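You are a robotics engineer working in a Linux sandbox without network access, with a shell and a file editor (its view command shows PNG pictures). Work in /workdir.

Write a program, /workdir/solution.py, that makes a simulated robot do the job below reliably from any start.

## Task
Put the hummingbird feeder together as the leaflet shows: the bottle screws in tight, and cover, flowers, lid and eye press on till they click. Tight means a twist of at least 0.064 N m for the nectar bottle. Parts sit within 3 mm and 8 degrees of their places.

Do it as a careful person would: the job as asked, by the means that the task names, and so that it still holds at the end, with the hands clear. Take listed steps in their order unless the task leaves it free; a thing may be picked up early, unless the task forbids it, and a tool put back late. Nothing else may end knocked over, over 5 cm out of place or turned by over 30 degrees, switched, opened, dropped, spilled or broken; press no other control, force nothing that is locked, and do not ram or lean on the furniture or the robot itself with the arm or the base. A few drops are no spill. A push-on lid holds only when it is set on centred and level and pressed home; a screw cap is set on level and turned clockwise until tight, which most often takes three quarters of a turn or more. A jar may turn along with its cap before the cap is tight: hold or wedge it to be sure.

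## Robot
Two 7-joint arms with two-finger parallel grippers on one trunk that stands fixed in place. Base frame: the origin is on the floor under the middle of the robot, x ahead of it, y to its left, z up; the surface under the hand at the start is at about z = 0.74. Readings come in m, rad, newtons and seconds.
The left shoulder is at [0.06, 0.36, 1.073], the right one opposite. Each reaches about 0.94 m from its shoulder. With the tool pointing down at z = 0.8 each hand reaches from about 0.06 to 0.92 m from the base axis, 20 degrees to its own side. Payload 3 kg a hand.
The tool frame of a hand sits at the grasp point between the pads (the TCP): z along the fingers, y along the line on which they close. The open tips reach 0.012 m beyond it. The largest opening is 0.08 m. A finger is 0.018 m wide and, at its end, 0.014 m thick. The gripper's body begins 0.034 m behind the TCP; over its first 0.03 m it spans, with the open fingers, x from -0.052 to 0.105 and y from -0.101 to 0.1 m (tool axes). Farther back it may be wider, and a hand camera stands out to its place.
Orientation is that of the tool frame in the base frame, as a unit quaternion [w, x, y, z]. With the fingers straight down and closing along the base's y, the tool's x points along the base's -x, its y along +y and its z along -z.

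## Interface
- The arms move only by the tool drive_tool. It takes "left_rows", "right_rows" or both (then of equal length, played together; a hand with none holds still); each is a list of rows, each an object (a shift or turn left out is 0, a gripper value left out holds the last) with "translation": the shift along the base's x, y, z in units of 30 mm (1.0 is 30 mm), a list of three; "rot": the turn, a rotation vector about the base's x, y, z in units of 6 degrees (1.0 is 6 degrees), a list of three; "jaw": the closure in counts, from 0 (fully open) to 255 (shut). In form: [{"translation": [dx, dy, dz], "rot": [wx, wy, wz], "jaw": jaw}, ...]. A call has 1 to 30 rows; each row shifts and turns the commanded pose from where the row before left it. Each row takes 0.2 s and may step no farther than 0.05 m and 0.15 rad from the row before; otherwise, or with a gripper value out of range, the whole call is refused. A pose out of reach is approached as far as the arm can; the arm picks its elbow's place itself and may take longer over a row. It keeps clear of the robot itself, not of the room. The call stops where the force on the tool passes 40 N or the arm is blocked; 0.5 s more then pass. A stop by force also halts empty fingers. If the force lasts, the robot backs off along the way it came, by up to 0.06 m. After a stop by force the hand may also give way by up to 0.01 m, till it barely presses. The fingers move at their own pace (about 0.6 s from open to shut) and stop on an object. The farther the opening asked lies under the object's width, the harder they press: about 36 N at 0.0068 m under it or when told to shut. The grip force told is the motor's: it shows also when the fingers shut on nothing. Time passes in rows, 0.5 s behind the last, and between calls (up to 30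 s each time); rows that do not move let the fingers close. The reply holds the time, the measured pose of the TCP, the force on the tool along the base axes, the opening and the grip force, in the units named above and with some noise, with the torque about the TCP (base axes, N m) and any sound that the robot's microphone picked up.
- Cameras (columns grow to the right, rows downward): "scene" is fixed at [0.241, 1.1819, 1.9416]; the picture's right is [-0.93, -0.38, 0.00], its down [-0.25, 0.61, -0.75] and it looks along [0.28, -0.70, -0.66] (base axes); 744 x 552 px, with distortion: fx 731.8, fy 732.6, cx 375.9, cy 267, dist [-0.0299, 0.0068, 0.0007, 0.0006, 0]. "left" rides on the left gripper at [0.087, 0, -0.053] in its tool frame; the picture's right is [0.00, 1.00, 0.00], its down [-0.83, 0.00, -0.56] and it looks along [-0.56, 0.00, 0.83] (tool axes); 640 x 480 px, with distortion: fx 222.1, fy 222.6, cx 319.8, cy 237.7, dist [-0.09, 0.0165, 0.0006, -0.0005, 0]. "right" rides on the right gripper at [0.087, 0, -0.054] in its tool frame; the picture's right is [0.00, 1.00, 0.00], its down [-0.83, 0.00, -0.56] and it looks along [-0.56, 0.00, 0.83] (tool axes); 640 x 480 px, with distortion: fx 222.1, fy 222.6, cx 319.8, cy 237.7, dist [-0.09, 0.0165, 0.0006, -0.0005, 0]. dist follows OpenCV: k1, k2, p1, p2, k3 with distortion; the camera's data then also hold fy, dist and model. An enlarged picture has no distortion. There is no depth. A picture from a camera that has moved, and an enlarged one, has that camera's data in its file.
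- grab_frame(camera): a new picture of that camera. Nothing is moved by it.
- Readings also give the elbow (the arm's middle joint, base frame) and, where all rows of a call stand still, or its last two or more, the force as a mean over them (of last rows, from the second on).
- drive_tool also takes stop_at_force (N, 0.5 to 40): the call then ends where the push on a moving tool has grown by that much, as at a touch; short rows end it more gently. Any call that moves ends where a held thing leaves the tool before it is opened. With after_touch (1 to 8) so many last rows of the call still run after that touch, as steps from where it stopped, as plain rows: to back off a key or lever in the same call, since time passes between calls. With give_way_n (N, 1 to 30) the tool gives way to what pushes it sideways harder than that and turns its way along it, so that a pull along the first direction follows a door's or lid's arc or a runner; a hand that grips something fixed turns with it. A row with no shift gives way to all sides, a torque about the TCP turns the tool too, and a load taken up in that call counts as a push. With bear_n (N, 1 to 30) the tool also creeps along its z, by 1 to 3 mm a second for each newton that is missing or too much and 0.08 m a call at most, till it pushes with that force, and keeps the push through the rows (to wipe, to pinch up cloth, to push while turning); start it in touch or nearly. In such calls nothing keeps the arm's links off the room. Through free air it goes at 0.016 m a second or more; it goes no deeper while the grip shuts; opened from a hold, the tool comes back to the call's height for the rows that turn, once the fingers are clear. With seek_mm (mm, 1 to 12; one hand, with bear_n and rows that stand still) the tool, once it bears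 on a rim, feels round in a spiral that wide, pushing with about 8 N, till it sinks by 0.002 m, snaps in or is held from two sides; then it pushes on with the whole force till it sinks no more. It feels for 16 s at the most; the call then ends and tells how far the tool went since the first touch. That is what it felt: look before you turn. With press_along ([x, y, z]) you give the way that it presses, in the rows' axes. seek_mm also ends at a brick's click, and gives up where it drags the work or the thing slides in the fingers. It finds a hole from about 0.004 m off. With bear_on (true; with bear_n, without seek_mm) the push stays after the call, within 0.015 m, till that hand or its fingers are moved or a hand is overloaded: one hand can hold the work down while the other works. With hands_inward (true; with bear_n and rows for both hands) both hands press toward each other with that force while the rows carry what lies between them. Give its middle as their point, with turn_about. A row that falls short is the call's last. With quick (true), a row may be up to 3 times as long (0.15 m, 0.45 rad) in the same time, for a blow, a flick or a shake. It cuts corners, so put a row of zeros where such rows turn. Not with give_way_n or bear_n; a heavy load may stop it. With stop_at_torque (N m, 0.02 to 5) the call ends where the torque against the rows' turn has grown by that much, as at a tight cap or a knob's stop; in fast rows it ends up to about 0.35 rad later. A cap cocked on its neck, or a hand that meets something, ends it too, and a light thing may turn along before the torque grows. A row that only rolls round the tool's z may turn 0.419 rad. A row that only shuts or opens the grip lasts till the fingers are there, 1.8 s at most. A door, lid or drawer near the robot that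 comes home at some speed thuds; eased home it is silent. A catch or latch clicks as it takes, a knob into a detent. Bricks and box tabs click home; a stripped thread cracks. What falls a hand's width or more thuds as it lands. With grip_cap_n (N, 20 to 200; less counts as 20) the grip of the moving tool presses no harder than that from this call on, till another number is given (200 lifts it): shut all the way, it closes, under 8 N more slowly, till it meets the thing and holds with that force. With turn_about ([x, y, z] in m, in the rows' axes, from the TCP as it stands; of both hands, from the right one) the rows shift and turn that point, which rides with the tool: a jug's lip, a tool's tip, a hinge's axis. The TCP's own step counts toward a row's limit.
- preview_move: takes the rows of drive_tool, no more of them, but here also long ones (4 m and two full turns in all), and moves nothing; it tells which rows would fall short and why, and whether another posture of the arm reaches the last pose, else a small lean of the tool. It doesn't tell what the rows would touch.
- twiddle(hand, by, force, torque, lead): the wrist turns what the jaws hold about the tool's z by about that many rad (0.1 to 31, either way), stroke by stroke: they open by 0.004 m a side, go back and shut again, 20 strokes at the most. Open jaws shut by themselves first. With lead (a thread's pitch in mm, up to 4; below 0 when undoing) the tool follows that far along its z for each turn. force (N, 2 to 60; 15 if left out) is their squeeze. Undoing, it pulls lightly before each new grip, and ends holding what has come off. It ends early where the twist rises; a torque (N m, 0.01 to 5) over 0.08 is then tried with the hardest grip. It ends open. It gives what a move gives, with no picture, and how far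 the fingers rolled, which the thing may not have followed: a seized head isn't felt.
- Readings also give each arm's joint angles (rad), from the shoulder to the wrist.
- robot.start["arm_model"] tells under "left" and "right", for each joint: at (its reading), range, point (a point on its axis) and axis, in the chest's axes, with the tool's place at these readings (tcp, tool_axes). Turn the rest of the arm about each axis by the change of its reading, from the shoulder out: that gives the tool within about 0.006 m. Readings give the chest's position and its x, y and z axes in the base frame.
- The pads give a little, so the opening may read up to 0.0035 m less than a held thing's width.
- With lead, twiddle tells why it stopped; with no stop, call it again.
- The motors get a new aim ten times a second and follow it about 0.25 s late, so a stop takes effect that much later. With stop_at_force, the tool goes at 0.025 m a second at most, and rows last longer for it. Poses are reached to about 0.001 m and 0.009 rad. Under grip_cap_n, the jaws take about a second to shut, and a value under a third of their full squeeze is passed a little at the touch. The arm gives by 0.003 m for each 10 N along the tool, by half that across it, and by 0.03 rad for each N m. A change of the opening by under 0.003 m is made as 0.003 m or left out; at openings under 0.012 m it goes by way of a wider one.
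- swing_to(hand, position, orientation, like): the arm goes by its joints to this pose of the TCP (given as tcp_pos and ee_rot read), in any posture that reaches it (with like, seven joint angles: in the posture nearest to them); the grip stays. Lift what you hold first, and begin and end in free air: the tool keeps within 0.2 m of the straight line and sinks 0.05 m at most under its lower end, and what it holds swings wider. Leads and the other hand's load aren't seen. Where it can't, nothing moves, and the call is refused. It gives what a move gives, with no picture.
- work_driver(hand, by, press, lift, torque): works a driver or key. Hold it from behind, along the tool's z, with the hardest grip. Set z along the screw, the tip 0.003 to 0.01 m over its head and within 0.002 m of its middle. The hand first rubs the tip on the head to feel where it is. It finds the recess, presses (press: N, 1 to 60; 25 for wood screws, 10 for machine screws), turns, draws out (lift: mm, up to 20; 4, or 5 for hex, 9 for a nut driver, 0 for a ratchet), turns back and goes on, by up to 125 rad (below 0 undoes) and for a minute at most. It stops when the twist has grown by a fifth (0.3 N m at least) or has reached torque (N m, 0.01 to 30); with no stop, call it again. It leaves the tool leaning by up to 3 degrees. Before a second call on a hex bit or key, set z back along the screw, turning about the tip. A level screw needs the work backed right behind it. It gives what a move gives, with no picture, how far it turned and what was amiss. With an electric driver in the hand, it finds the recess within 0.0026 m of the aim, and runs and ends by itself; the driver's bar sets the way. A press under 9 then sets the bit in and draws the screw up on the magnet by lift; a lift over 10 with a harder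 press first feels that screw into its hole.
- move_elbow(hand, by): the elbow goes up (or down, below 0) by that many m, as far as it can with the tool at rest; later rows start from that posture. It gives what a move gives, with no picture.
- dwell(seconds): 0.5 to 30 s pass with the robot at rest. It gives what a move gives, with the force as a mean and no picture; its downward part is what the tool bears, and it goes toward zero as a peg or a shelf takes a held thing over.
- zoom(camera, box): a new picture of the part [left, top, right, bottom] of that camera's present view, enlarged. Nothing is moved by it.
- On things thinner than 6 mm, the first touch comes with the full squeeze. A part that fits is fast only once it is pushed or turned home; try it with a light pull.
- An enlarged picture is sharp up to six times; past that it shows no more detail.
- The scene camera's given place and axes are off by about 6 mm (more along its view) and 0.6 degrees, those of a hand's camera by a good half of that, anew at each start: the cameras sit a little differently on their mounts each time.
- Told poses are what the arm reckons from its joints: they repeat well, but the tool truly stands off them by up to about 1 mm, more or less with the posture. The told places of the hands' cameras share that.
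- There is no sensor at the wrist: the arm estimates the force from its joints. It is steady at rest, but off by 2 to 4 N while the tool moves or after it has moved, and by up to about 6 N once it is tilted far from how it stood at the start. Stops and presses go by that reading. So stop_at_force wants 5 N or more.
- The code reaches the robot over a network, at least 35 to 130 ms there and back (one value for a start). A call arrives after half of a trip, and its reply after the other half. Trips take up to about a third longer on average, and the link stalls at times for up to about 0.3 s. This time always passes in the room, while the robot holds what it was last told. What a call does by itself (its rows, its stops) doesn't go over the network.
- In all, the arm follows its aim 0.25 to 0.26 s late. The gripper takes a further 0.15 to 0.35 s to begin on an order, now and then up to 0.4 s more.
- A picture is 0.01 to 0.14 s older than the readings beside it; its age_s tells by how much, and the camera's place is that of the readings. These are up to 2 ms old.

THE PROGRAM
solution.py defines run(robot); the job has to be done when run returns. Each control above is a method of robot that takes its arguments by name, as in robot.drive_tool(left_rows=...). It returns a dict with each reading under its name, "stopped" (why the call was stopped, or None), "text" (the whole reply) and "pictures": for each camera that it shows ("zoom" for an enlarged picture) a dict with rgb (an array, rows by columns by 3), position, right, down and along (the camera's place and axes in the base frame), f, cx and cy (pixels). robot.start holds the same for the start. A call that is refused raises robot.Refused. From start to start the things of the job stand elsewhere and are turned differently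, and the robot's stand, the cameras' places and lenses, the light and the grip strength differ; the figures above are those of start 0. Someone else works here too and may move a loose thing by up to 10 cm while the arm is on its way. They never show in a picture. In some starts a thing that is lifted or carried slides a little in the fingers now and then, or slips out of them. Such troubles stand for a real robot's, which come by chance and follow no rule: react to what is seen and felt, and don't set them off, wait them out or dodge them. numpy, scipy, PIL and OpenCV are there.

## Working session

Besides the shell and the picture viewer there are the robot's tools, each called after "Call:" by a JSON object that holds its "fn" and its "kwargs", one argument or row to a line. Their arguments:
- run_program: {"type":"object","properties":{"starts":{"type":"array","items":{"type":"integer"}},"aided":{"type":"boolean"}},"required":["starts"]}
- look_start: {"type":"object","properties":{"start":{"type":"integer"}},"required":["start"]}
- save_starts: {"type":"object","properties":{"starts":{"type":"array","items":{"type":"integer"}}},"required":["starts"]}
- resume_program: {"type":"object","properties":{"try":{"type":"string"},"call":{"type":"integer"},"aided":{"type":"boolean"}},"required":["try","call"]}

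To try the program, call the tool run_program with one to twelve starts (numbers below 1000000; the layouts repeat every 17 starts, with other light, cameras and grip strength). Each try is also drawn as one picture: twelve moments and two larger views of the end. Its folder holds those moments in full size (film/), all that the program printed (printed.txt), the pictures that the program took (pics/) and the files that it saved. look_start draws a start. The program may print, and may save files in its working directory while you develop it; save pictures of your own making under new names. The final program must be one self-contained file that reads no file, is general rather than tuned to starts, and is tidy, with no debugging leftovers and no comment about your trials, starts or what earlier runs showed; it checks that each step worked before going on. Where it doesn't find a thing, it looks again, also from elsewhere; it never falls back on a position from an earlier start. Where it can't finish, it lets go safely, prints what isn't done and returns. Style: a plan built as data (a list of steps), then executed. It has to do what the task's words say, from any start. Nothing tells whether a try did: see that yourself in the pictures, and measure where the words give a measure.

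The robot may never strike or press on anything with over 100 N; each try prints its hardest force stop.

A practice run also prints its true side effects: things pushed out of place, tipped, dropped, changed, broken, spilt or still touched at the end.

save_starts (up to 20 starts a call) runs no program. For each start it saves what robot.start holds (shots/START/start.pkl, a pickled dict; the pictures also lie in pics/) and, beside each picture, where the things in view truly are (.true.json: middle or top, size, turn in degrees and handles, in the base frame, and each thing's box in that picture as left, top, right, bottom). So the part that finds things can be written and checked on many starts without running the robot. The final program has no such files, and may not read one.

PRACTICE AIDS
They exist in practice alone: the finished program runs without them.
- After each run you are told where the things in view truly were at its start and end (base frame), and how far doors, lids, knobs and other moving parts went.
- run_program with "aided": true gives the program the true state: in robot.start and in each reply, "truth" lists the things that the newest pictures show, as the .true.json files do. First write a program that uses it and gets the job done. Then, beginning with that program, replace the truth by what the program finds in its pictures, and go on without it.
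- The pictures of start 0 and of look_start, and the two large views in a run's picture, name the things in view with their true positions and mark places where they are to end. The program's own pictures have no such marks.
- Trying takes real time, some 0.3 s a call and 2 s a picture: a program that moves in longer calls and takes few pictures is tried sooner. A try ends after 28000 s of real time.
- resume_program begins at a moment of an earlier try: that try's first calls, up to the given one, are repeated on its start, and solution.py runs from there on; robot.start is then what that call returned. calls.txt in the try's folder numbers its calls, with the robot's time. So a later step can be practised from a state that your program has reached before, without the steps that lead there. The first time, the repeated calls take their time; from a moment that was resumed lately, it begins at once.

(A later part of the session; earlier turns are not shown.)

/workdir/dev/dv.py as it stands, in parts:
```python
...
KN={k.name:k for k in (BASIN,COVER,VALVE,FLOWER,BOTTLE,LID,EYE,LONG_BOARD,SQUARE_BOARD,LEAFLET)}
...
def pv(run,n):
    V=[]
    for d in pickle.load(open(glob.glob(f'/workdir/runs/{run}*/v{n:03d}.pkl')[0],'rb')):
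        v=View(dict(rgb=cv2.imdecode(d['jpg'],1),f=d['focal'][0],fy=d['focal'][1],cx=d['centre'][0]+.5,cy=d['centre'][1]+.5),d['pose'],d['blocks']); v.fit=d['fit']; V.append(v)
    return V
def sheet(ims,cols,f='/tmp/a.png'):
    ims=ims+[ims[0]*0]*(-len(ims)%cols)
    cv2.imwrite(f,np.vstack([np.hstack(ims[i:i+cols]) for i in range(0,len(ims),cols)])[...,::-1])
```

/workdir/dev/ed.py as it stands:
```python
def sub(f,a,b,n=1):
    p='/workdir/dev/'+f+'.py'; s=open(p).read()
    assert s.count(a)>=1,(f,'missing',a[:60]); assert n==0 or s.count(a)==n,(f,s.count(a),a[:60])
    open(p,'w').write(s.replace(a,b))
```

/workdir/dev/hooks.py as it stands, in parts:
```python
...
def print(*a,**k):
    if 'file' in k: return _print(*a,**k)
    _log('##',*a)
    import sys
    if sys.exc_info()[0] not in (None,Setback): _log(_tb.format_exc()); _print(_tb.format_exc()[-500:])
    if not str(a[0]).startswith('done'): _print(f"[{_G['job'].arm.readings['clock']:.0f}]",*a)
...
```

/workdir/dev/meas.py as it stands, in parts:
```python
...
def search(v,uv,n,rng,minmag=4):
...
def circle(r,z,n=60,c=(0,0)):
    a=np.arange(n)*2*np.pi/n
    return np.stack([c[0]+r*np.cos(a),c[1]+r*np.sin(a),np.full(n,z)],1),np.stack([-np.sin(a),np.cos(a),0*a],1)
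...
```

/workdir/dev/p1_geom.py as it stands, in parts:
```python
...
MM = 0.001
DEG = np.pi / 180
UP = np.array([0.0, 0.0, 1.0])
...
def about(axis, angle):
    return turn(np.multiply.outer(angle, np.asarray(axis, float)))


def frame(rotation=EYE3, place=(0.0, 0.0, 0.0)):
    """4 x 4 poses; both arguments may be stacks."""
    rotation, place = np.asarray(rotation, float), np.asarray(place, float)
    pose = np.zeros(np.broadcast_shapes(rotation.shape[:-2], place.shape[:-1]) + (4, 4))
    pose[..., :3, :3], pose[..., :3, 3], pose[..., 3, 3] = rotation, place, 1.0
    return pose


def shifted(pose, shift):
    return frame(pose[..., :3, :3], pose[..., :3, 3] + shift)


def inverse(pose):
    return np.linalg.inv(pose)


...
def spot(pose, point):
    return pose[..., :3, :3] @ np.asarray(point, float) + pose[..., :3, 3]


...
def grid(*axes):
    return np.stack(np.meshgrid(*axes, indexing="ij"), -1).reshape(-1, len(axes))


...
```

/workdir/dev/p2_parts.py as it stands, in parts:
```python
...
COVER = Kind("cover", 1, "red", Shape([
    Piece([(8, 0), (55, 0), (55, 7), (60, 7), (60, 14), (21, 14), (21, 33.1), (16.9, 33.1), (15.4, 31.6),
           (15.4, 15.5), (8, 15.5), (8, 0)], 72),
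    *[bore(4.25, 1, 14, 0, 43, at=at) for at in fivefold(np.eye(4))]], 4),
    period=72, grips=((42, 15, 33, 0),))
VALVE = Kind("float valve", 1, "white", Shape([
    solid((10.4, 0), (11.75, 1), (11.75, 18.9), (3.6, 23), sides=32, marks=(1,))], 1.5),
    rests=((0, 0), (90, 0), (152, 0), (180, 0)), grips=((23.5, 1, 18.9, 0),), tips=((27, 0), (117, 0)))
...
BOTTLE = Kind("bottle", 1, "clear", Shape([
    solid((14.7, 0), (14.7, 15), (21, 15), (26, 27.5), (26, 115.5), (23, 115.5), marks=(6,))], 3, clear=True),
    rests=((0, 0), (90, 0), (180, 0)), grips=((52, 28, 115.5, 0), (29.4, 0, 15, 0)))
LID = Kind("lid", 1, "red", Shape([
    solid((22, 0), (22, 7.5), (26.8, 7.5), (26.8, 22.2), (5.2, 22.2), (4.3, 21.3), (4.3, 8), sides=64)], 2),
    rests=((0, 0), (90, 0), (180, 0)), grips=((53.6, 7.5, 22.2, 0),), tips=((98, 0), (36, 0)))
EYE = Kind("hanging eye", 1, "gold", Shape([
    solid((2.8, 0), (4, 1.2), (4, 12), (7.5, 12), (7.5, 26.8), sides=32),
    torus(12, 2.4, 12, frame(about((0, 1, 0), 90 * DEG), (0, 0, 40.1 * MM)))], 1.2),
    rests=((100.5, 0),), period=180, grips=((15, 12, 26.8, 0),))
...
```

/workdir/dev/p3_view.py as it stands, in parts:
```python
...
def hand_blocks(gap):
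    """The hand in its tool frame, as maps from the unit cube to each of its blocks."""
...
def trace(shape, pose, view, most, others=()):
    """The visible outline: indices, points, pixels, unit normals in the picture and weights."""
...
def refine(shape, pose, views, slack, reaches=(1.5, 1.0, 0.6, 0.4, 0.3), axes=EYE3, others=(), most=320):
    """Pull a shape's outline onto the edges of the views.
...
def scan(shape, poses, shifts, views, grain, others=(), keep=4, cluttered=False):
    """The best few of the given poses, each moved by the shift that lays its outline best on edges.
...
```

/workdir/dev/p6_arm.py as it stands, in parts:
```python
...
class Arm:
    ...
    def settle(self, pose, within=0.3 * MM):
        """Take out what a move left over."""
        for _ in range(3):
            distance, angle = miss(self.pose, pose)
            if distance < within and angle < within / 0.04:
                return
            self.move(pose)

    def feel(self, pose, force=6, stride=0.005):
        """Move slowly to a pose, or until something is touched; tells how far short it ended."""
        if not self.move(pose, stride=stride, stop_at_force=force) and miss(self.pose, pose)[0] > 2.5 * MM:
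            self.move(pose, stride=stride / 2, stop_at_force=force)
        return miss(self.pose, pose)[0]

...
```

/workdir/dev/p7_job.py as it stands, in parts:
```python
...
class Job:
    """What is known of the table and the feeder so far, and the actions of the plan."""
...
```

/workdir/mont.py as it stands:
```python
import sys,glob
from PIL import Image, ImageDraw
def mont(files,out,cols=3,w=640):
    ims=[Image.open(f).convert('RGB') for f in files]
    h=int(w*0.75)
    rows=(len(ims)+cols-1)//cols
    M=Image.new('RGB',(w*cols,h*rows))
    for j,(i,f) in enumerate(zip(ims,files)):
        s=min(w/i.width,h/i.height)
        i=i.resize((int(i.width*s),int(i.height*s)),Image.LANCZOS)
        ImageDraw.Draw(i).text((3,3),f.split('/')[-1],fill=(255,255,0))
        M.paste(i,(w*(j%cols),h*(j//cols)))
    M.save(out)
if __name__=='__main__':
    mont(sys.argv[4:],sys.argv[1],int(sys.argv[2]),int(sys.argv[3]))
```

```bash
cd /workdir/dev; cat > /tmp/h.py <<'E'
exec(open('/workdir/dev/dv.py').read())
shape=BOTTLE.shape
ims=[]
for n in (61,73,81,85):
    v=pv('047_start210',n)[0]
    # tool pose from blocks
    tool=v.blocks[6]@inverse(hand_blocks(.05)[6]) if False else v.blocks[6]@np.linalg.inv(hand_blocks(.05)[6])
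    axes=tool[:3,:3]; hold=inverse(tool)@v.fit
    res=[]
    for a in np.arange(-12,12.1,1.5):
      for dx in (-3,0,3):
       for dz in (-3,0,3):
        p=tool@frame(about((0,1,0),a*DEG),(dx*MM,0,dz*MM))@hold
        m=refine(shape,p,[v],(3,1,3,1,5,1),(2,1.5,1,.6,.4,.3),axes)
        h=inverse(tool)@m.pose
        res.append((m.support,a,dx,dz,(h[:3,3]-hold[:3,3])*1000,np.degrees(Rotation.from_matrix(h[:3,:3]@hold[:3,:3].T).as_rotvec()),m.pose))
    res.sort(key=lambda r:-r[0])
    print(n,'hold mid',spot(hold,shape.middle)*1000,'orig',hold[:3,3]*1000)
    for r in res[:4]: print('  ',round(r[0],2),r[1:4],np.round(r[4],1),np.round(r[5],1))
    for pose in (v.fit,res[0][-1]):
        im=np.ascontiguousarray(v.rgb).copy()
        for u in trace(shape,pose,v,300)[2]: cv2.circle(im,(int(u[0]*16),int(u[1]*16)),14,(0,255,0),-1,cv2.LINE_AA,4)
        ims.append(cv2.resize(im,(640,480)))
sheet([ims[0],ims[1],ims[6],ims[7]],2)
E
python /tmp/h.py
```

```text
61 hold mid [-4.88794912e+01 -1.20183065e-02  2.19031809e+01] orig [-1.03665724e+02  5.33650178e-03  4.01660085e+01]
   0.72 (np.float64(3.0), 0, 0) [ 1.7 -0.5  6.6] [0.  3.4 0.3]
   0.72 (np.float64(3.0), -3, 0) [ 1.7 -0.5  6.6] [0.1 3.4 0.3]
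   0.72 (np.float64(4.5), -3, 0) [ 1.7 -0.5  6.6] [0.  3.4 0.3]
   0.71 (np.float64(4.5), 0, 0) [ 1.8 -0.2  6.9] [-0.   3.6  0.1]
73 hold mid [-48.54935047   0.21911569  21.80489085] orig [-103.70517194    0.48858118   38.91702823]
   0.76 (np.float64(3.0), 0, 0) [ 1.2 -0.1  5.8] [0.1 3.  0. ]
   0.76 (np.float64(3.0), -3, 0) [ 1.2 -0.2  5.8] [0.1 3.  0.1]
   0.74 (np.float64(4.5), -3, 0) [ 1.4 -0.2  6.5] [0.1 3.3 0.1]
   0.68 (np.float64(4.5), 0, 0) [ 2.4  0.5 10.2] [ 0.2  5.3 -0.3]
81 hold mid [-48.50746168  -0.63194148  21.66848158] orig [-103.70222329   -1.29440482   38.64381467]
   0.75 (np.float64(4.5), -3, 0) [1.2 1.  6.1] [-0.2  3.1 -0.5]
   0.75 (np.float64(3.0), -3, 0) [1.2 1.  6. ] [-0.2  3.1 -0.5]
   0.74 (np.float64(3.0), 0, 0) [1.2 1.  6.1] [-0.2  3.1 -0.5]
   0.64 (np.float64(6.0), -3, 0) [ 2.4  0.6 10.5] [-0.   5.4 -0.3]
85 hold mid [-49.30279591  -0.32266127  23.01726268] orig [-104.2205241    -0.63258443   40.87810192]
   0.73 (np.float64(-1.5), 3, 0) [-0.  0.  0.] [ 0.  0. -0.]
   0.72 (np.float64(0.0), 0, 0) [-0.  -0.1  0. ] [ 0.1 -0.  -0. ]
   0.72 (np.float64(1.5), -3, 0) [-0.  -0.1  0. ] [ 0.2 -0.  -0. ]
   0.72 (np.float64(0.0), -3, 0) [-0. -0.  0.] [ 0.1  0.  -0. ]
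```

View /tmp/a.png

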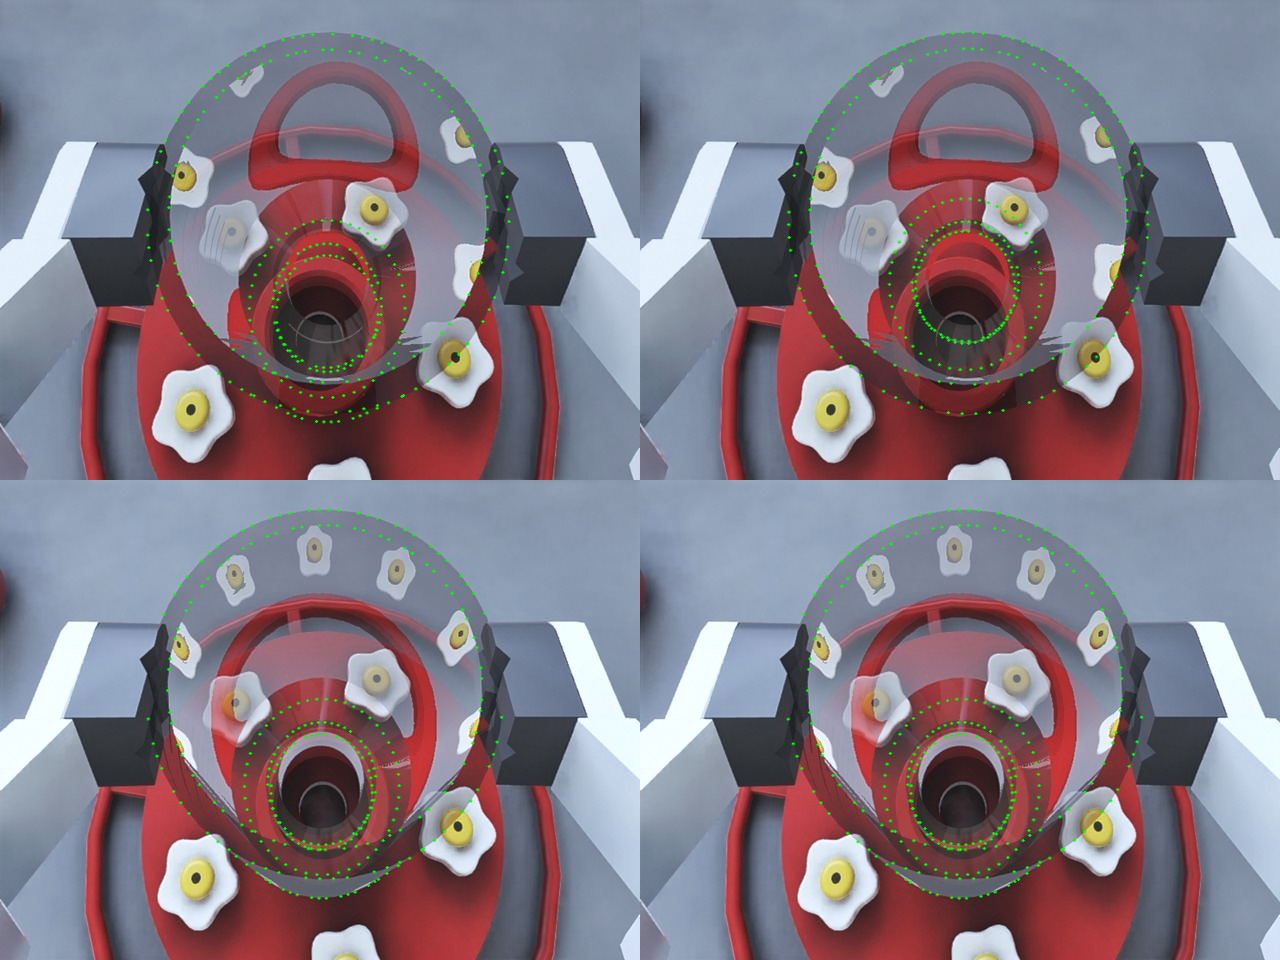

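```bash
cd /workdir/dev; cat > /tmp/h2.py <<'E'
exec(open('/workdir/dev/dv.py').read())
import re,sys
from multiprocessing import Pool
jobs=[]
for d in sorted(glob.glob('/workdir/runs/0[34]*_start*')):
    if not os.path.exists(d+'/log.txt'): continue
    kind=None
    for l in open(d+'/log.txt'):
        m=re.search(r'\] take (.*?) at ',l)
        if m: kind=m.group(1)
        m=re.search(r'#(\d+) held sup=([\d.]+)',l)
        if m and os.path.exists(f'{d}/v{int(m.group(1)):03d}.pkl') and kind in KN: jobs.append((os.path.basename(d),int(m.group(1)),kind))
def one(j):
    run,n,kind=j; k=KN[kind]; shape=k.shape
    v=pv(run,n)[0]
    tool=v.blocks[6]@np.linalg.inv(hand_blocks(.05)[6]); axes=tool[:3,:3]; hold=inverse(tool)@v.fit
    spin=8*np.abs(hold[:3,2])*bool(k.period)
    R=(2,1.5,1,.6,.4,.3)
    kept=refine(shape,v.fit,[v],(1.5,1,.7,*(spin+(1,2,1))),R,axes)
    best=max((refine(shape,tool@frame(about((0,1,0),a*DEG))@hold,[v],(3,1,3,*(spin+(1,5,1))),R,axes) for a in (-6,-4,-2,2,4,6)),key=lambda m:m.support)
    h=inverse(tool)@best.pose
    return j,kept.support,best.support,(h[:3,3]-hold[:3,3])*1000,np.degrees(Rotation.from_matrix(h[:3,:3]@hold[:3,:3].T).as_rotvec())
cv2.setNumThreads(1)
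with Pool(os.cpu_count()) as P: R=P.map(one,jobs)
print(len(R))
import collections
S=collections.defaultdict(list)
for j,a,b,d,r in R:
    S[j[2]].append(a)
    if b>a+.05: print(j,round(a,2),round(b,2),np.round(d,1),np.round(r,1))
for k,s in S.items(): print(k,len(s),np.round(np.percentile(s,[0,5,25,50,100]),2))
E
time python /tmp/h2.py
```

```text
450
('046_start209', 75, 'bottle') 0.53 0.63 [ 2.1 -0.1 -1.2] [ 0.   1.6 -0.1]
('047_start210', 61, 'bottle') 0.58 0.72 [ 1.7 -0.4  6.7] [0.  3.5 0.2]
('047_start210', 63, 'bottle') 0.53 0.72 [1.8 0.9 7. ] [-0.1  3.7 -0.4]
('047_start210', 65, 'bottle') 0.53 0.73 [1.8 0.9 7.4] [-0.2  3.9 -0.4]
('047_start210', 67, 'bottle') 0.56 0.73 [1.4 0.9 5.9] [-0.1  3.1 -0.5]
('047_start210', 69, 'bottle') 0.52 0.65 [1.5 0.7 6.5] [ 0.1  3.4 -0.4]
('047_start210', 73, 'bottle') 0.57 0.74 [ 1.4 -0.2  6.5] [0.1 3.3 0.1]
('047_start210', 75, 'bottle') 0.56 0.74 [1.5 0.6 7. ] [-0.1  3.6 -0.3]
('047_start210', 77, 'bottle') 0.53 0.75 [1.2 0.7 6.1] [-0.2  3.2 -0.3]
('047_start210', 79, 'bottle') 0.55 0.73 [1.3 1.  6.4] [-0.2  3.3 -0.5]
('047_start210', 81, 'bottle') 0.52 0.75 [1.3 1.  6.1] [-0.2  3.2 -0.5]
float valve 45 [0.85 0.89 0.92 0.93 0.96]
cover 47 [0.69 0.72 0.73 0.75 0.85]
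flower 239 [0.63 0.69 0.76 0.79 0.9 ]
bottle 42 [0.52 0.53 0.58 0.65 0.84]
lid 28 [0.72 0.85 0.89 0.9  0.92]
hanging eye 49 [0.72 0.76 0.82 0.86 0.91]
real	0m35.645s
user	1m9.290s
sys	0m0.260s
```

```bash
cd /workdir/dev; cat > /tmp/e.py <<'E'
from ed import sub
sub('p7_job','''        steps = np.arange(-7, 8) * 1.5 * MM
        swung = arm.pose @ frame(about((0, 1, 0), np.arange(-30, 31, 5) * DEG)) @ hold
        slid = max((refine(shape, pose, views, (3, 1, 3, *(spin + (1, 5, 1))), (2, 1.5, 1, 0.6, 0.4, 0.3), axes)
                    for pose in scan(shape, swung, grid(steps, [0], steps) @ axes.T, views, 1.5 * MM)),
                   key=lambda match: match.support)
''','''        steps = np.arange(-7, 8) * 1.5 * MM
        sagged, swung = (arm.pose @ frame(about((0, 1, 0), angles * DEG)) @ hold
                         for angles in (np.array([-6, -4, -2, 2, 4, 6]), np.arange(-30, 31, 5)))
        firsts = [*sagged, *scan(shape, swung, grid(steps, [0], steps) @ axes.T, views, 1.5 * MM)]
        slid = max((refine(shape, first, views, (3, 1, 3, *(spin + (1, 5, 1))), (2, 1.5, 1, 0.6, 0.4, 0.3), axes)
                    for first in firsts), key=lambda match: match.support)
''')
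sub('p7_job','''        """Lower a held part into its seat, up to `height` above it, and let go."""
        arm, put = self.arm, plan.put
        self.sounds.clear()
        for _ in range(5):
''','''        """Lower a held part into its seat, up to `height` above it, and let go.

        If it keeps landing on the rim, it is tried a little to either side, the way in which the fingers do not
        centre it.
        """
        arm, put = self.arm, plan.put
        self.sounds.clear()
        for aside in np.array([0, 0, 2.5, -2.5, 0]) * MM:
''')
sub('p7_job','''            entry, idle = shifted(put, UP * ((step.depth + 2.5) * MM - height)), arm.force
            if arm.feel(entry, 8) < 3 * MM:
                arm.settle(entry, 0.2 * MM)
                idle = arm.force
                if arm.feel(put, 7, 0.0025) + height < (step.depth - 2.4) * MM:
''','''            aim = shifted(put, aside * np.cross(put[:3, 1], UP))
            entry, idle = shifted(aim, UP * ((step.depth + 2.5) * MM - height)), arm.force
            if arm.feel(entry, 8) < 3 * MM:
                arm.settle(entry, 0.2 * MM)
                idle = arm.force
                if arm.feel(aim, 7, 0.0025) + height < (step.depth - 2.4) * MM:
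''')
E
PYTHONPATH=. python /tmp/e.py; cat >> hooks.py <<'E'
BIAS=[0]
_sh2=Job.sight_held
def sight_held(self,part,hold):
    r=_sh2(self,part,hold)
    if BIAS[0] and part.kind in (COVER,BOTTLE,LID,EYE,VALVE) and self.surveys<2:
        a=self.arm.pose; d=BIAS[0]*MM*np.cross(a[:3,1],UP); r=inverse(a)@shifted(a@r,d)
    return r
Job.sight_held=sight_held
E
cat build.py; python build.py; awk 'length>120' p*.py
```

```text
import sys
src=''.join(open(f'/workdir/dev/{f}.py').read() for f in ('p1_geom','p2_parts','p3_view','p4_find','p5_plan','p6_arm','p7_job'))
if 'final' not in sys.argv:
    src+=open('/workdir/dev/hooks.py').read()
    for a in sys.argv[1:]: src+='\n'+a+'\n'
open('/workdir/solution.py','w').write(src); compile(src,'solution.py','exec'); print(len(src.splitlines()),'lines')
2297 lines
```

Call:
{"fn": "run_program", "kwargs": {
  "starts": [210,209]
}}

```text
start 210: the program ran to its end; ended at 629 s after 459 calls; force stops 0; side effects: none; picture: runs/048_start210/film.png
truly, at the start (base frame, m): feeder basin middle [0.825, 0.103, 0.754], turned 94.0 degrees; float valve middle [0.549, 0.096, 0.751], turned -175.0 degrees; feeder cover middle [0.844, 0.309, 0.757], turned -178.0 degrees; feeder flower middle [0.631, 0.035, 0.752], turned -147.0 degrees; feeder flower middle [0.68, -0.005, 0.752], turned -5.0 degrees; feeder flower middle [0.578, -0.13, 0.752], turned 106.0 degrees; feeder flower middle [0.591, 0.098, 0.752], turned 170.0 degrees; feeder flower middle [0.646, -0.291, 0.752], turned -21.0 degrees; nectar bottle middle [0.817, -0.27, 0.766], turned -5.0 degrees; bottle lid middle [0.716, 0.359, 0.751], turned 120.0 degrees; hanging eye middle [0.6, -0.025, 0.747], turned 131.0 degrees; parts board middle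 [0.67, -0.155, 0.751], turned -90.0 degrees; parts board middle [0.82, -0.125, 0.751], turned -90.0 degrees
truly, at the end (base frame, m): feeder basin middle [0.59, 0.223, 0.754], turned -89.0 degrees; float valve middle [0.59, 0.222, 0.755], turned 135.0 degrees; feeder cover middle [0.59, 0.223, 0.777], turned -161.0 degrees; feeder flower middle [0.631, 0.21, 0.775], turned -143.0 degrees; feeder flower middle [0.614, 0.258, 0.775], turned 1.0 degrees; feeder flower middle [0.564, 0.257, 0.775], turned 145.0 degrees; feeder flower middle [0.591, 0.18, 0.775], turned 146.0 degrees; feeder flower middle [0.549, 0.208, 0.775], turned 1.0 degrees; nectar bottle middle [0.59, 0.223, 0.836], turned -116.0 degrees; bottle lid middle [0.59, 0.223, 0.898], turned 114.0 degrees; hanging eye middle [0.59, 0.223, 0.925], turned -160.0 degrees
MB 362 real 770 cpu 122 sim 628.7

start 209: the program ran to its end; ended at 979 s after 649 calls; force stops 0; side effects: none; picture: runs/048_start209/film.png
truly, at the start (base frame, m): feeder basin middle [0.785, 0.071, 0.754], turned -114.0 degrees; float valve middle [0.891, 0.3, 0.751], turned 109.0 degrees; feeder cover middle [0.795, 0.383, 0.757], turned 92.0 degrees; feeder flower middle [0.579, 0.237, 0.752], turned 40.0 degrees; feeder flower middle [0.614, 0.037, 0.752], turned 120.0 degrees; feeder flower middle [0.515, -0.252, 0.752], turned -118.0 degrees; feeder flower middle [0.554, 0.067, 0.752], turned 32.0 degrees; feeder flower middle [0.566, -0.003, 0.752], turned 153.0 degrees; nectar bottle middle [0.76, -0.314, 0.765], turned -117.0 degrees; bottle lid middle [0.635, 0.375, 0.751], turned -61.0 degrees; hanging eye middle [0.7, -0.286, 0.747], turned -86.0 degrees; parts board middle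 [0.635, -0.172, 0.751], turned -92.0 degrees; parts board middle [0.82, -0.125, 0.751], turned -90.0 degrees
truly, at the end (base frame, m): feeder basin middle [0.671, 0.149, 0.754], turned 141.0 degrees; float valve middle [0.672, 0.149, 0.755], turned 154.0 degrees; feeder cover middle [0.671, 0.149, 0.777], turned -3.0 degrees; feeder flower middle [0.714, 0.147, 0.775], turned -56.0 degrees; feeder flower middle [0.687, 0.189, 0.775], turned 88.0 degrees; feeder flower middle [0.683, 0.107, 0.775], turned -129.0 degrees; feeder flower middle [0.638, 0.176, 0.775], turned -57.0 degrees; feeder flower middle [0.636, 0.125, 0.775], turned 87.0 degrees; nectar bottle middle [0.671, 0.149, 0.836], turned -63.0 degrees; bottle lid middle [0.671, 0.149, 0.898], turned -90.0 degrees; hanging eye middle [0.671, 0.149, 0.925], turned -16.0 degrees
[380] setback: the flower is not where it was
[548] setback: the bottle slipped out of the fingers
[639] setback: the bottle slipped out of the fingers
MB 377 real 1209 cpu 321 sim 978.9
```

```bash
cd /workdir; grep -n "held\|setback\|take \|!" runs/048_start210/log.txt | grep -A3 "take bottle" | cut -c1-200; echo; awk '{t=substr($0,2,6)+0} t>355 && t<385' runs/048_start209/log.txt | cut -c1-200; echo ...; awk '{t=substr($0,2,6)+0} t>515 && t<760' runs/048_start209/log.txt | cut -c1-220; cat runs/046_start209/printed.txt; cd dev; python build.py 'BIAS[0]=3.2'
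```

```text
129:[ 371.3] take bottle at (0.817 -0.269 0.766) tilt 90 right score 8.3 tilts (27 -63) w=0.052000000000000005 goal (0.589 0.222 0.785) 0
135:[ 399.9]    #55 held sup=0.69 d=(0.3 -0.9 -0.2) rot=(0.3 0.4 -0.6)
178:[ 523.6] take lid at (0.715 0.360 0.751) tilt 0 left score 9.6 tilts (9 9) w=0.0536 goal (0.590 0.223 0.887) 0
183:[ 546.1]    #78 held sup=0.92 d=(0.0 -0.1 -0.1) rot=(0.4 -0.0 -0.1)

[ 360.1]    #48 locate flower n=1 sup=0.83 d=(1.5 0.3 -0.4) at=(0.5152 -0.2516 0.7516) tilt=179.9 yaw=-172
[ 360.1]    #49 locate flower n=58 sup=0.83 d=(13.5 0.3 12.7) at=(0.5152 -0.2516 0.7516) tilt=179.9 yaw=-172
[ 365.9]    feel short=1.2 (0.6 -1.0 -0.2) F (-0.2 -2.7 -0.7)
[ 367.8]    hold (-2.9 -0.0 5.7) gap 0.0067
[ 375.8]    feel short=1.2 (0.3 -0.9 0.8) F (-0.8 -1.2 4.4)
[ 380.3]    #50 locate flower n=1 sup=0.39 d=(1.4 10.9 -1.3) at=(0.6615 0.0001 0.7526) tilt=101.0 yaw=147
[ 380.3]    #51 locate flower n=58 sup=0.25 d=(29.1 5.6 -9.2) at=(0.6682 -0.0022 0.7489) tilt=53.1 yaw=-148
[ 380.3] ## setback: the flower is not where it was
...
[ 520.0]    feel short=1.0 (-0.0 -0.1 0.9) F (1.1 -0.7 0.4)
[ 521.5]    ! drive_tool left  heard snap p (0.7096 0.1275 0.7985) F (2.5 -1.7 7.5) gap 0.0
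[ 522.3]    push 5N/1@99.6 8N/3@98.5 0N/1@99.5 clicked True
[ 523.1]    #57 locate cover n=13 sup=0.83 d=(-0.2 0.4 -0.5) at=(0.6701 0.1482 0.7761) tilt=0.1 yaw=44
[ 523.1]    #58 locate flower n=9 sup=0.85 d=(-0.0 0.2 -0.1) at=(0.7080 0.1282 0.7744) tilt=0.1 yaw=-28
[ 523.1] ## done: press flower 5 into the cover
[ 531.8] take bottle at (0.758 -0.314 0.765) tilt 89 right score 8.4 tilts (26 -63) w=0.052000000000000005 goal (0.670 0.148 0.784) 0
[ 535.2]    #59 locate bottle n=1 sup=0.66 d=(1.4 0.3 -1.6) at=(0.7598 -0.3135 0.7640) tilt=89.9 yaw=70
[ 535.2]    #60 locate bottle n=68 sup=0.66 d=(-4.8 -25.8 -2.1) at=(0.7598 -0.3135 0.7640) tilt=89.9 yaw=76
[ 541.3]    feel short=1.0 (0.4 0.6 -0.7) F (1.8 1.1 0.8)
[ 543.6]    settle left (0.1 -0.2 0.9) 0.43
[ 545.2]    hold (76.9 -0.0 43.1) gap 0.05
[ 548.1]    ! drive_tool right the held thing left the tool; the commanded p heard None p (0.7138 -0.1690 0.8567) F (0.1 1.8 0.2) gap 0.04
[ 548.1] ## setback: the bottle slipped out of the fingers
[ 551.2] survey
[ 593.6]   found [('basin', '(0.671 0.149)', 0, 0.69), ('bottle', '(0.731 -0.162)', 72, 0.67)]
[ 593.6]   truth []
[ 625.8] take bottle at (0.731 -0.162 0.772) tilt 72 right score 9.3 tilts (36 -36) w=0.052000000000000005 goal (0.671 0.149 0.784) 0
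[ 629.9]    #61 locate bottle n=1 sup=0.69 d=(0.8 -0.3 -0.4) at=(0.7313 -0.1619 0.7730) tilt=72.8 yaw=145
[ 629.9]    #62 locate bottle n=68 sup=0.49 d=(-12.6 -36.5 -2.7) at=(0.7311 -0.1617 0.7661) tilt=87.3 yaw=139
[ 634.6]    feel short=0.4 (0.3 -0.2 0.2) F (0.7 1.9 1.6)
[ 636.3]    hold (66.9 -0.0 91.2) gap 0.0514
[ 639.1]    ! drive_tool right the held thing left the tool; the commanded p heard None p (0.6848 -0.0417 0.8878) F (-0.7 1.3 0.6) gap 0.0181
[ 639.1] ## setback: the bottle slipped out of the fingers
[ 642.3] survey
[ 684.2]   found [('basin', '(0.671 0.148)', 0, 0.69), ('bottle', '(0.658 -0.002)', 90, 0.63)]
[ 684.2]   truth []
[ 695.0] take bottle at (0.658 -0.002 0.766) tilt 90 right score 8.3 tilts (27 -63) w=0.052000000000000005 goal (0.671 0.148 0.784) 0
[ 700.0]    #63 locate bottle n=1 sup=0.61 d=(0.5 1.2 -1.6) at=(0.6581 -0.0006 0.7647) tilt=89.6 yaw=136
[ 700.0]    #64 locate bottle n=68 sup=0.60 d=(-19.7 -42.7 -1.5) at=(0.6582 -0.0006 0.7647) tilt=89.8 yaw=136
[ 705.1]    feel short=0.8 (-0.1 0.0 0.8) F (-0.6 0.2 1.1)
[ 706.8]    hold (70.6 0.0 44.6) gap 0.0511
[ 714.1]    #65 held sup=0.73 d=(0.0 -0.2 0.3) rot=(-0.1 -0.3 0.2)
[ 714.1]    #66 locate cover n=13 sup=0.77 d=(-1.2 -0.5 -0.1) at=(0.6699 0.1477 0.7765) tilt=0.3 yaw=44
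[ 717.6]    feel short=0.6 (-0.3 -0.5 0.1) F (-1.6 2.2 0.6)
[ 721.6]    feel short=1.0 (0.7 0.2 0.7) F (-1.0 3.3 0.9)
[ 731.1]    joints r (-1.28 0.57 1.20 1.78 -0.56 1.19 -1.49) elbow (0.19 -0.53 1.32) tcp (0.66 -0.53 1.04) z (0.0 0.0 -1.0)
[ 734.9]    #67 locate cover n=13 sup=0.74 d=(1.5 0.3 -0.5) at=(0.6714 0.1479 0.7760) tilt=0.1 yaw=44
[ 743.4]    feel short=0.2 (-0.1 -0.2 0.0) F (-1.5 0.1 1.0)
[ 747.0]    twist 0.06 F (-1.8 0.8 12.9) z 0.8817
[ 747.0]    #68 locate cover n=13 sup=0.72 d=(-0.5 -0.7 -0.2) at=(0.6709 0.1473 0.7764) tilt=0.1 yaw=44
[ 750.4]    twist 0.04 F (-1.4 0.7 14.6) z 0.8813
[ 750.4]    #69 locate cover n=13 sup=0.72 d=(0.2 0.2 -0.2) at=(0.6711 0.1475 0.7763) tilt=0.0 yaw=44
[ 753.8]    twist 0.03 F (-3.9 -1.7 16.3) z 0.8809
[ 753.8]    #70 locate cover n=13 sup=0.72 d=(0.4 0.1 -0.3) at=(0.6715 0.1476 0.7763) tilt=0.0 yaw=44
[ 757.3]    twist 0.03 F (-2.8 -0.3 12.8) z 0.8805
[ 757.3]    #71 locate cover n=13 sup=0.71 d=(0.6 -0.3 -0.2) at=(0.6722 0.1474 0.7764) tilt=0.1 yaw=44
[356] setback: the flower does not go in
MB 633 real 1229 cpu 311 sim 876.0
2299 lines
```

Call:
{"fn": "run_program", "kwargs": {
  "starts": [200]
}}

```text
start 200: the program ran to its end; ended at 714 s after 520 calls; force stops 0; side effects: none; picture: runs/049_start200/film.png
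truly, at the start (base frame, m): feeder basin middle [0.738, 0.154, 0.754], turned -92.0 degrees; float valve middle [0.599, 0.175, 0.751], turned 174.0 degrees; feeder cover middle [0.72, 0.339, 0.757], turned -172.0 degrees; feeder flower middle [0.821, -0.168, 0.752], turned -165.0 degrees; feeder flower middle [0.58, 0.095, 0.752], turned 117.0 degrees; feeder flower middle [0.774, 0.02, 0.752], turned -27.0 degrees; feeder flower middle [0.625, 0.028, 0.752], turned 2.0 degrees; feeder flower middle [0.568, -0.024, 0.752], turned -145.0 degrees; nectar bottle middle [0.885, 0.103, 0.766], turned -105.0 degrees; bottle lid middle [0.739, 0.486, 0.751], turned 88.0 degrees; hanging eye middle [0.724, 0.012, 0.747], turned -57.0 degrees; parts board middle [0.67, -0.105, 0.751], turned -90.0 degrees; parts board middle [0.82, -0.075, 0.751], turned -90.0 degrees
truly, at the end (base frame, m): feeder basin middle [0.734, 0.159, 0.754], turned -138.0 degrees; float valve middle [0.733, 0.159, 0.755], turned 119.0 degrees; feeder cover middle [0.734, 0.159, 0.777], turned 150.0 degrees; feeder flower middle [0.751, 0.12, 0.775], turned 95.0 degrees; feeder flower middle [0.742, 0.202, 0.775], turned 97.0 degrees; feeder flower middle [0.776, 0.164, 0.775], turned -48.0 degrees; feeder flower middle [0.696, 0.181, 0.775], turned 24.0 degrees; feeder flower middle [0.702, 0.131, 0.775], turned 168.0 degrees; nectar bottle middle [0.734, 0.159, 0.836], turned -120.0 degrees; bottle lid middle [0.734, 0.159, 0.898], turned 58.0 degrees; hanging eye middle [0.734, 0.159, 0.925], turned 168.0 degrees
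MB 363 real 887 cpu 209 sim 714.1
```

```bash
cd /workdir; grep "held\|setback\|take \|feel short=[3-9]\|feel short=[0-9][0-9]\|done" runs/049_start200/log.txt | grep -v flower | cut -c1-150; awk '{t=substr($0,2,6)+0} t>345 && t<460' runs/048_start209/log.txt | cut -c1-300; python mont.py /tmp/a.png 2 500 runs/048_start209/o050.jpg runs/048_start209/o051.jpg
```

```text
[  30.5] ## done: stand the basin within reach
[  62.2] take float valve at (0.599 0.175 0.751) tilt 0 left score 9.6 tilts (9 9) w=0.0235 goal (0.739 0.154 0.746) 0
[  75.6]    #3 held sup=0.91 d=(0.2 -0.2 -0.0) rot=(-0.1 -0.0 -0.0)
[  86.4] ## done: set the float valve into the basin's ring
[  86.4] take cover at (0.721 0.339 0.757) tilt 0 left score 10.0 tilts (9 9) w=0.042 goal (0.737 0.156 0.760) 0
[ 101.9]    #9 held sup=0.80 d=(-0.0 0.1 -0.1) rot=(0.1 0.1 -0.0)
[ 105.1]    #11 held sup=0.78 d=(3.2 -0.0 0.5) rot=(-0.0 0.0 -0.1)
[ 108.4]    #13 held sup=0.81 d=(3.1 -0.0 0.5) rot=(0.0 -0.0 -0.0)
[ 120.6] take cover at (0.738 0.152 0.779) tilt 0 left score 10.0 tilts (9 9) w=0.042 goal (0.737 0.155 0.760) 0
[ 132.4]    #17 held sup=0.79 d=(-0.4 -0.1 -0.8) rot=(0.0 0.1 0.0)
[ 152.8] ## done: press the cover onto the basin
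[ 178.6]    #24 held sup=0.82 d=(-0.0 -0.1 -0.4) rot=(-0.6 -0.6 -0.3)
[ 219.1]    #31 held sup=0.81 d=(0.1 -0.1 -0.2) rot=(0.0 -0.4 1.0)
[ 261.4]    #38 held sup=0.76 d=(0.0 -0.2 -0.1) rot=(0.2 -0.2 -0.2)
[ 307.9]    #45 held sup=0.77 d=(0.5 0.1 -0.1) rot=(0.2 -0.4 0.3)
[ 371.8]    #52 held sup=0.84 d=(0.1 0.2 -0.3) rot=(0.3 0.1 0.1)
[ 401.7] take bottle at (0.887 0.104 0.766) tilt 90 left score 6.8 tilts (-27 -0) w=0.0294 goal (0.631 0.024 0.766) 90
[ 439.5] take bottle at (0.594 0.072 0.765) tilt 90 right score 8.8 tilts (54 -36) w=0.052000000000000005 goal (0.739 0.157 0.785) 0
[ 461.2]    #63 held sup=0.72 d=(-0.2 0.7 -0.2) rot=(-0.7 -0.1 0.5)
[ 577.9] ## done: screw the bottle in tight
[ 577.9] take lid at (0.740 0.485 0.751) tilt 0 left score 9.6 tilts (9 9) w=0.0536 goal (0.735 0.154 0.887) 0
[ 601.3]    #86 held sup=0.89 d=(-0.1 -0.0 -0.1) rot=(-0.2 0.1 -0.1)
[ 609.9]    feel short=6.9 (-0.2 -0.4 6.9) F (1.4 -0.7 0.3)
[ 610.9]    #88 held sup=0.90 d=(4.0 0.0 0.2) rot=(-0.1 5.0 -0.1)
[ 636.0] ## done: press the lid onto the bottle
[ 641.9] take hanging eye at (0.725 0.012 0.747) tilt 101 right score 4.8 tilts (-11 90) w=0.015 goal (0.734 0.157 0.903) 0
[ 666.0]    #95 held sup=0.82 d=(0.4 0.1 -0.6) rot=(-2.7 0.5 0.4)
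[ 667.6]    #97 held sup=0.81 d=(0.1 0.0 3.2) rot=(0.0 0.0 -0.0)
[ 674.6]    feel short=7.2 (-1.0 0.1 7.1) F (1.2 -4.0 2.3)
[ 675.6]    #99 held sup=0.81 d=(0.2 0.0 3.1) rot=(-0.2 0.1 0.1)
[ 710.0] ## done: press the eye into the lid
[ 345.6]    #46 locate cover n=13 sup=0.83 d=(0.7 -0.1 0.1) at=(0.6714 0.1477 0.7767) tilt=0.3 yaw=44
[ 345.6]    #47 locate flower n=9 sup=0.87 d=(-0.0 0.6 -0.7) at=(0.6637 0.1059 0.7745) tilt=0.4 yaw=-100
[ 345.6] ## done: press flower 4 into the cover
[ 345.6] take flower at (0.514 -0.252 0.752) tilt 180 left score 8.4 tilts (54 -22) w=0.008 goal (0.668 -0.002 0.756) 104
[ 360.1]    #48 locate flower n=1 sup=0.83 d=(1.5 0.3 -0.4) at=(0.5152 -0.2516 0.7516) tilt=179.9 yaw=-172
[ 360.1]    #49 locate flower n=58 sup=0.83 d=(13.5 0.3 12.7) at=(0.5152 -0.2516 0.7516) tilt=179.9 yaw=-172
[ 365.9]    feel short=1.2 (0.6 -1.0 -0.2) F (-0.2 -2.7 -0.7)
[ 367.8]    hold (-2.9 -0.0 5.7) gap 0.0067
[ 375.8]    feel short=1.2 (0.3 -0.9 0.8) F (-0.8 -1.2 4.4)
[ 380.3]    #50 locate flower n=1 sup=0.39 d=(1.4 10.9 -1.3) at=(0.6615 0.0001 0.7526) tilt=101.0 yaw=147
[ 380.3]    #51 locate flower n=58 sup=0.25 d=(29.1 5.6 -9.2) at=(0.6682 -0.0022 0.7489) tilt=53.1 yaw=-148
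[ 380.3] ## setback: the flower is not where it was
[ 385.1] survey
[ 431.8]   found [('basin', '(0.671 0.147)', 0, 0.69), ('flower', '(0.702 0.177)', 0, 0.85), ('flower', '(0.653 0.186)', 0, 0.71), ('flower', '(0.629 0.141)', 0, 0.71), ('flower', '(0.663 0.105)', 0, 0.62), ('flower', '(0.658 -0.004)', 90, 0.58)]
[ 431.8]   truth []
```

View /tmp/a.png

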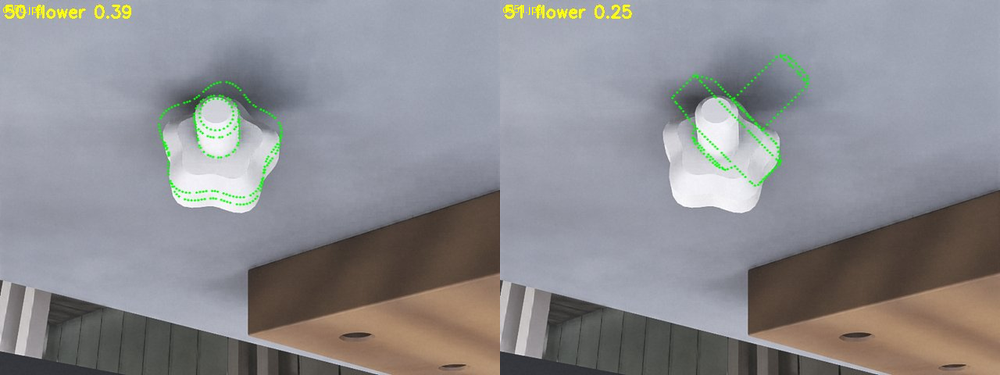

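```bash
cd /workdir/dev; mkdir -p bak4; cp p*.py hooks.py bak4/; python build.py final; cd ..; awk 'length>120' solution.py | wc -l; python -m pyflakes solution.py 2>&1 | head; grep -n -i "open(\|pickle\|truth\|debug\|trial\|todo\|imwrite" solution.py; grep -n "#" solution.py | grep -v "# ----" | cut -c1-140; sed -n 1,40p solution.py; md5sum solution.py
```

```text
2119 lines
0
python3.13: No module named pyflakes
20:DOWN = np.diag([-1.0, 1.0, -1.0])  # fingers down, closing along y, camera towards the robot
373:CONTRAST = 4.0  # of an edge that is as likely real as not, in per cent for each pixel
594:LIKELY, SURE = 0.45, 0.55  # shares of a thing's outline that have to lie on edges of the picture
992:WORKING_RANGE = 0.742  # how far from its shoulder, seen from above, a hand can work pointing straight down
994:PLAY = 5 * MM  # by so much the fingers open at least beyond a thing's width
1041:        spare = self.spare - 0.012 * norm(self.lean)  # a leaning tool needs more of it for small corrections
1281:    if thing.kind is EYE:  # pressed on its ring it cannot roll
1308:STIFFNESS = 1600  # N for each metre that the arm is told to go on against a hard stop
2049:        off -= ray * min(off[2], 0) / ray[2]  # it cannot be under its seat: one picture tells depth poorly
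"""Puts a hummingbird feeder together in the order of its leaflet.

The job is the list PLAN at the end of this file. Things are found by fitting the outlines of their shapes to
pictures from the hands' cameras. Each step is checked, and after a setback the table is looked at anew.
"""
import contextlib
import functools
import itertools
from dataclasses import dataclass, replace

import cv2
import numpy as np
from scipy.spatial import KDTree
from scipy.spatial.transform import Rotation

MM = 0.001
DEG = np.pi / 180
UP = np.array([0.0, 0.0, 1.0])
EYE3 = np.eye(3)
DOWN = np.diag([-1.0, 1.0, -1.0])  # fingers down, closing along y, camera towards the robot
SIDES = ("left", "right")
TABLE = 0.74


class Setback(Exception):
    """A step did not work out; looking again and trying anew may help."""


# ---------------------------------------------------------------- geometry

def turn(vector):
    """Rotation matrices from rotation vectors."""
    vector = np.asarray(vector, float)
    return Rotation.from_rotvec(vector.reshape(-1, 3)).as_matrix().reshape(vector.shape + (3,))


def about(axis, angle):
    return turn(np.multiply.outer(angle, np.asarray(axis, float)))


c12e13ec62ee6b6e91d6daaa4e10baf3  solution.py
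```

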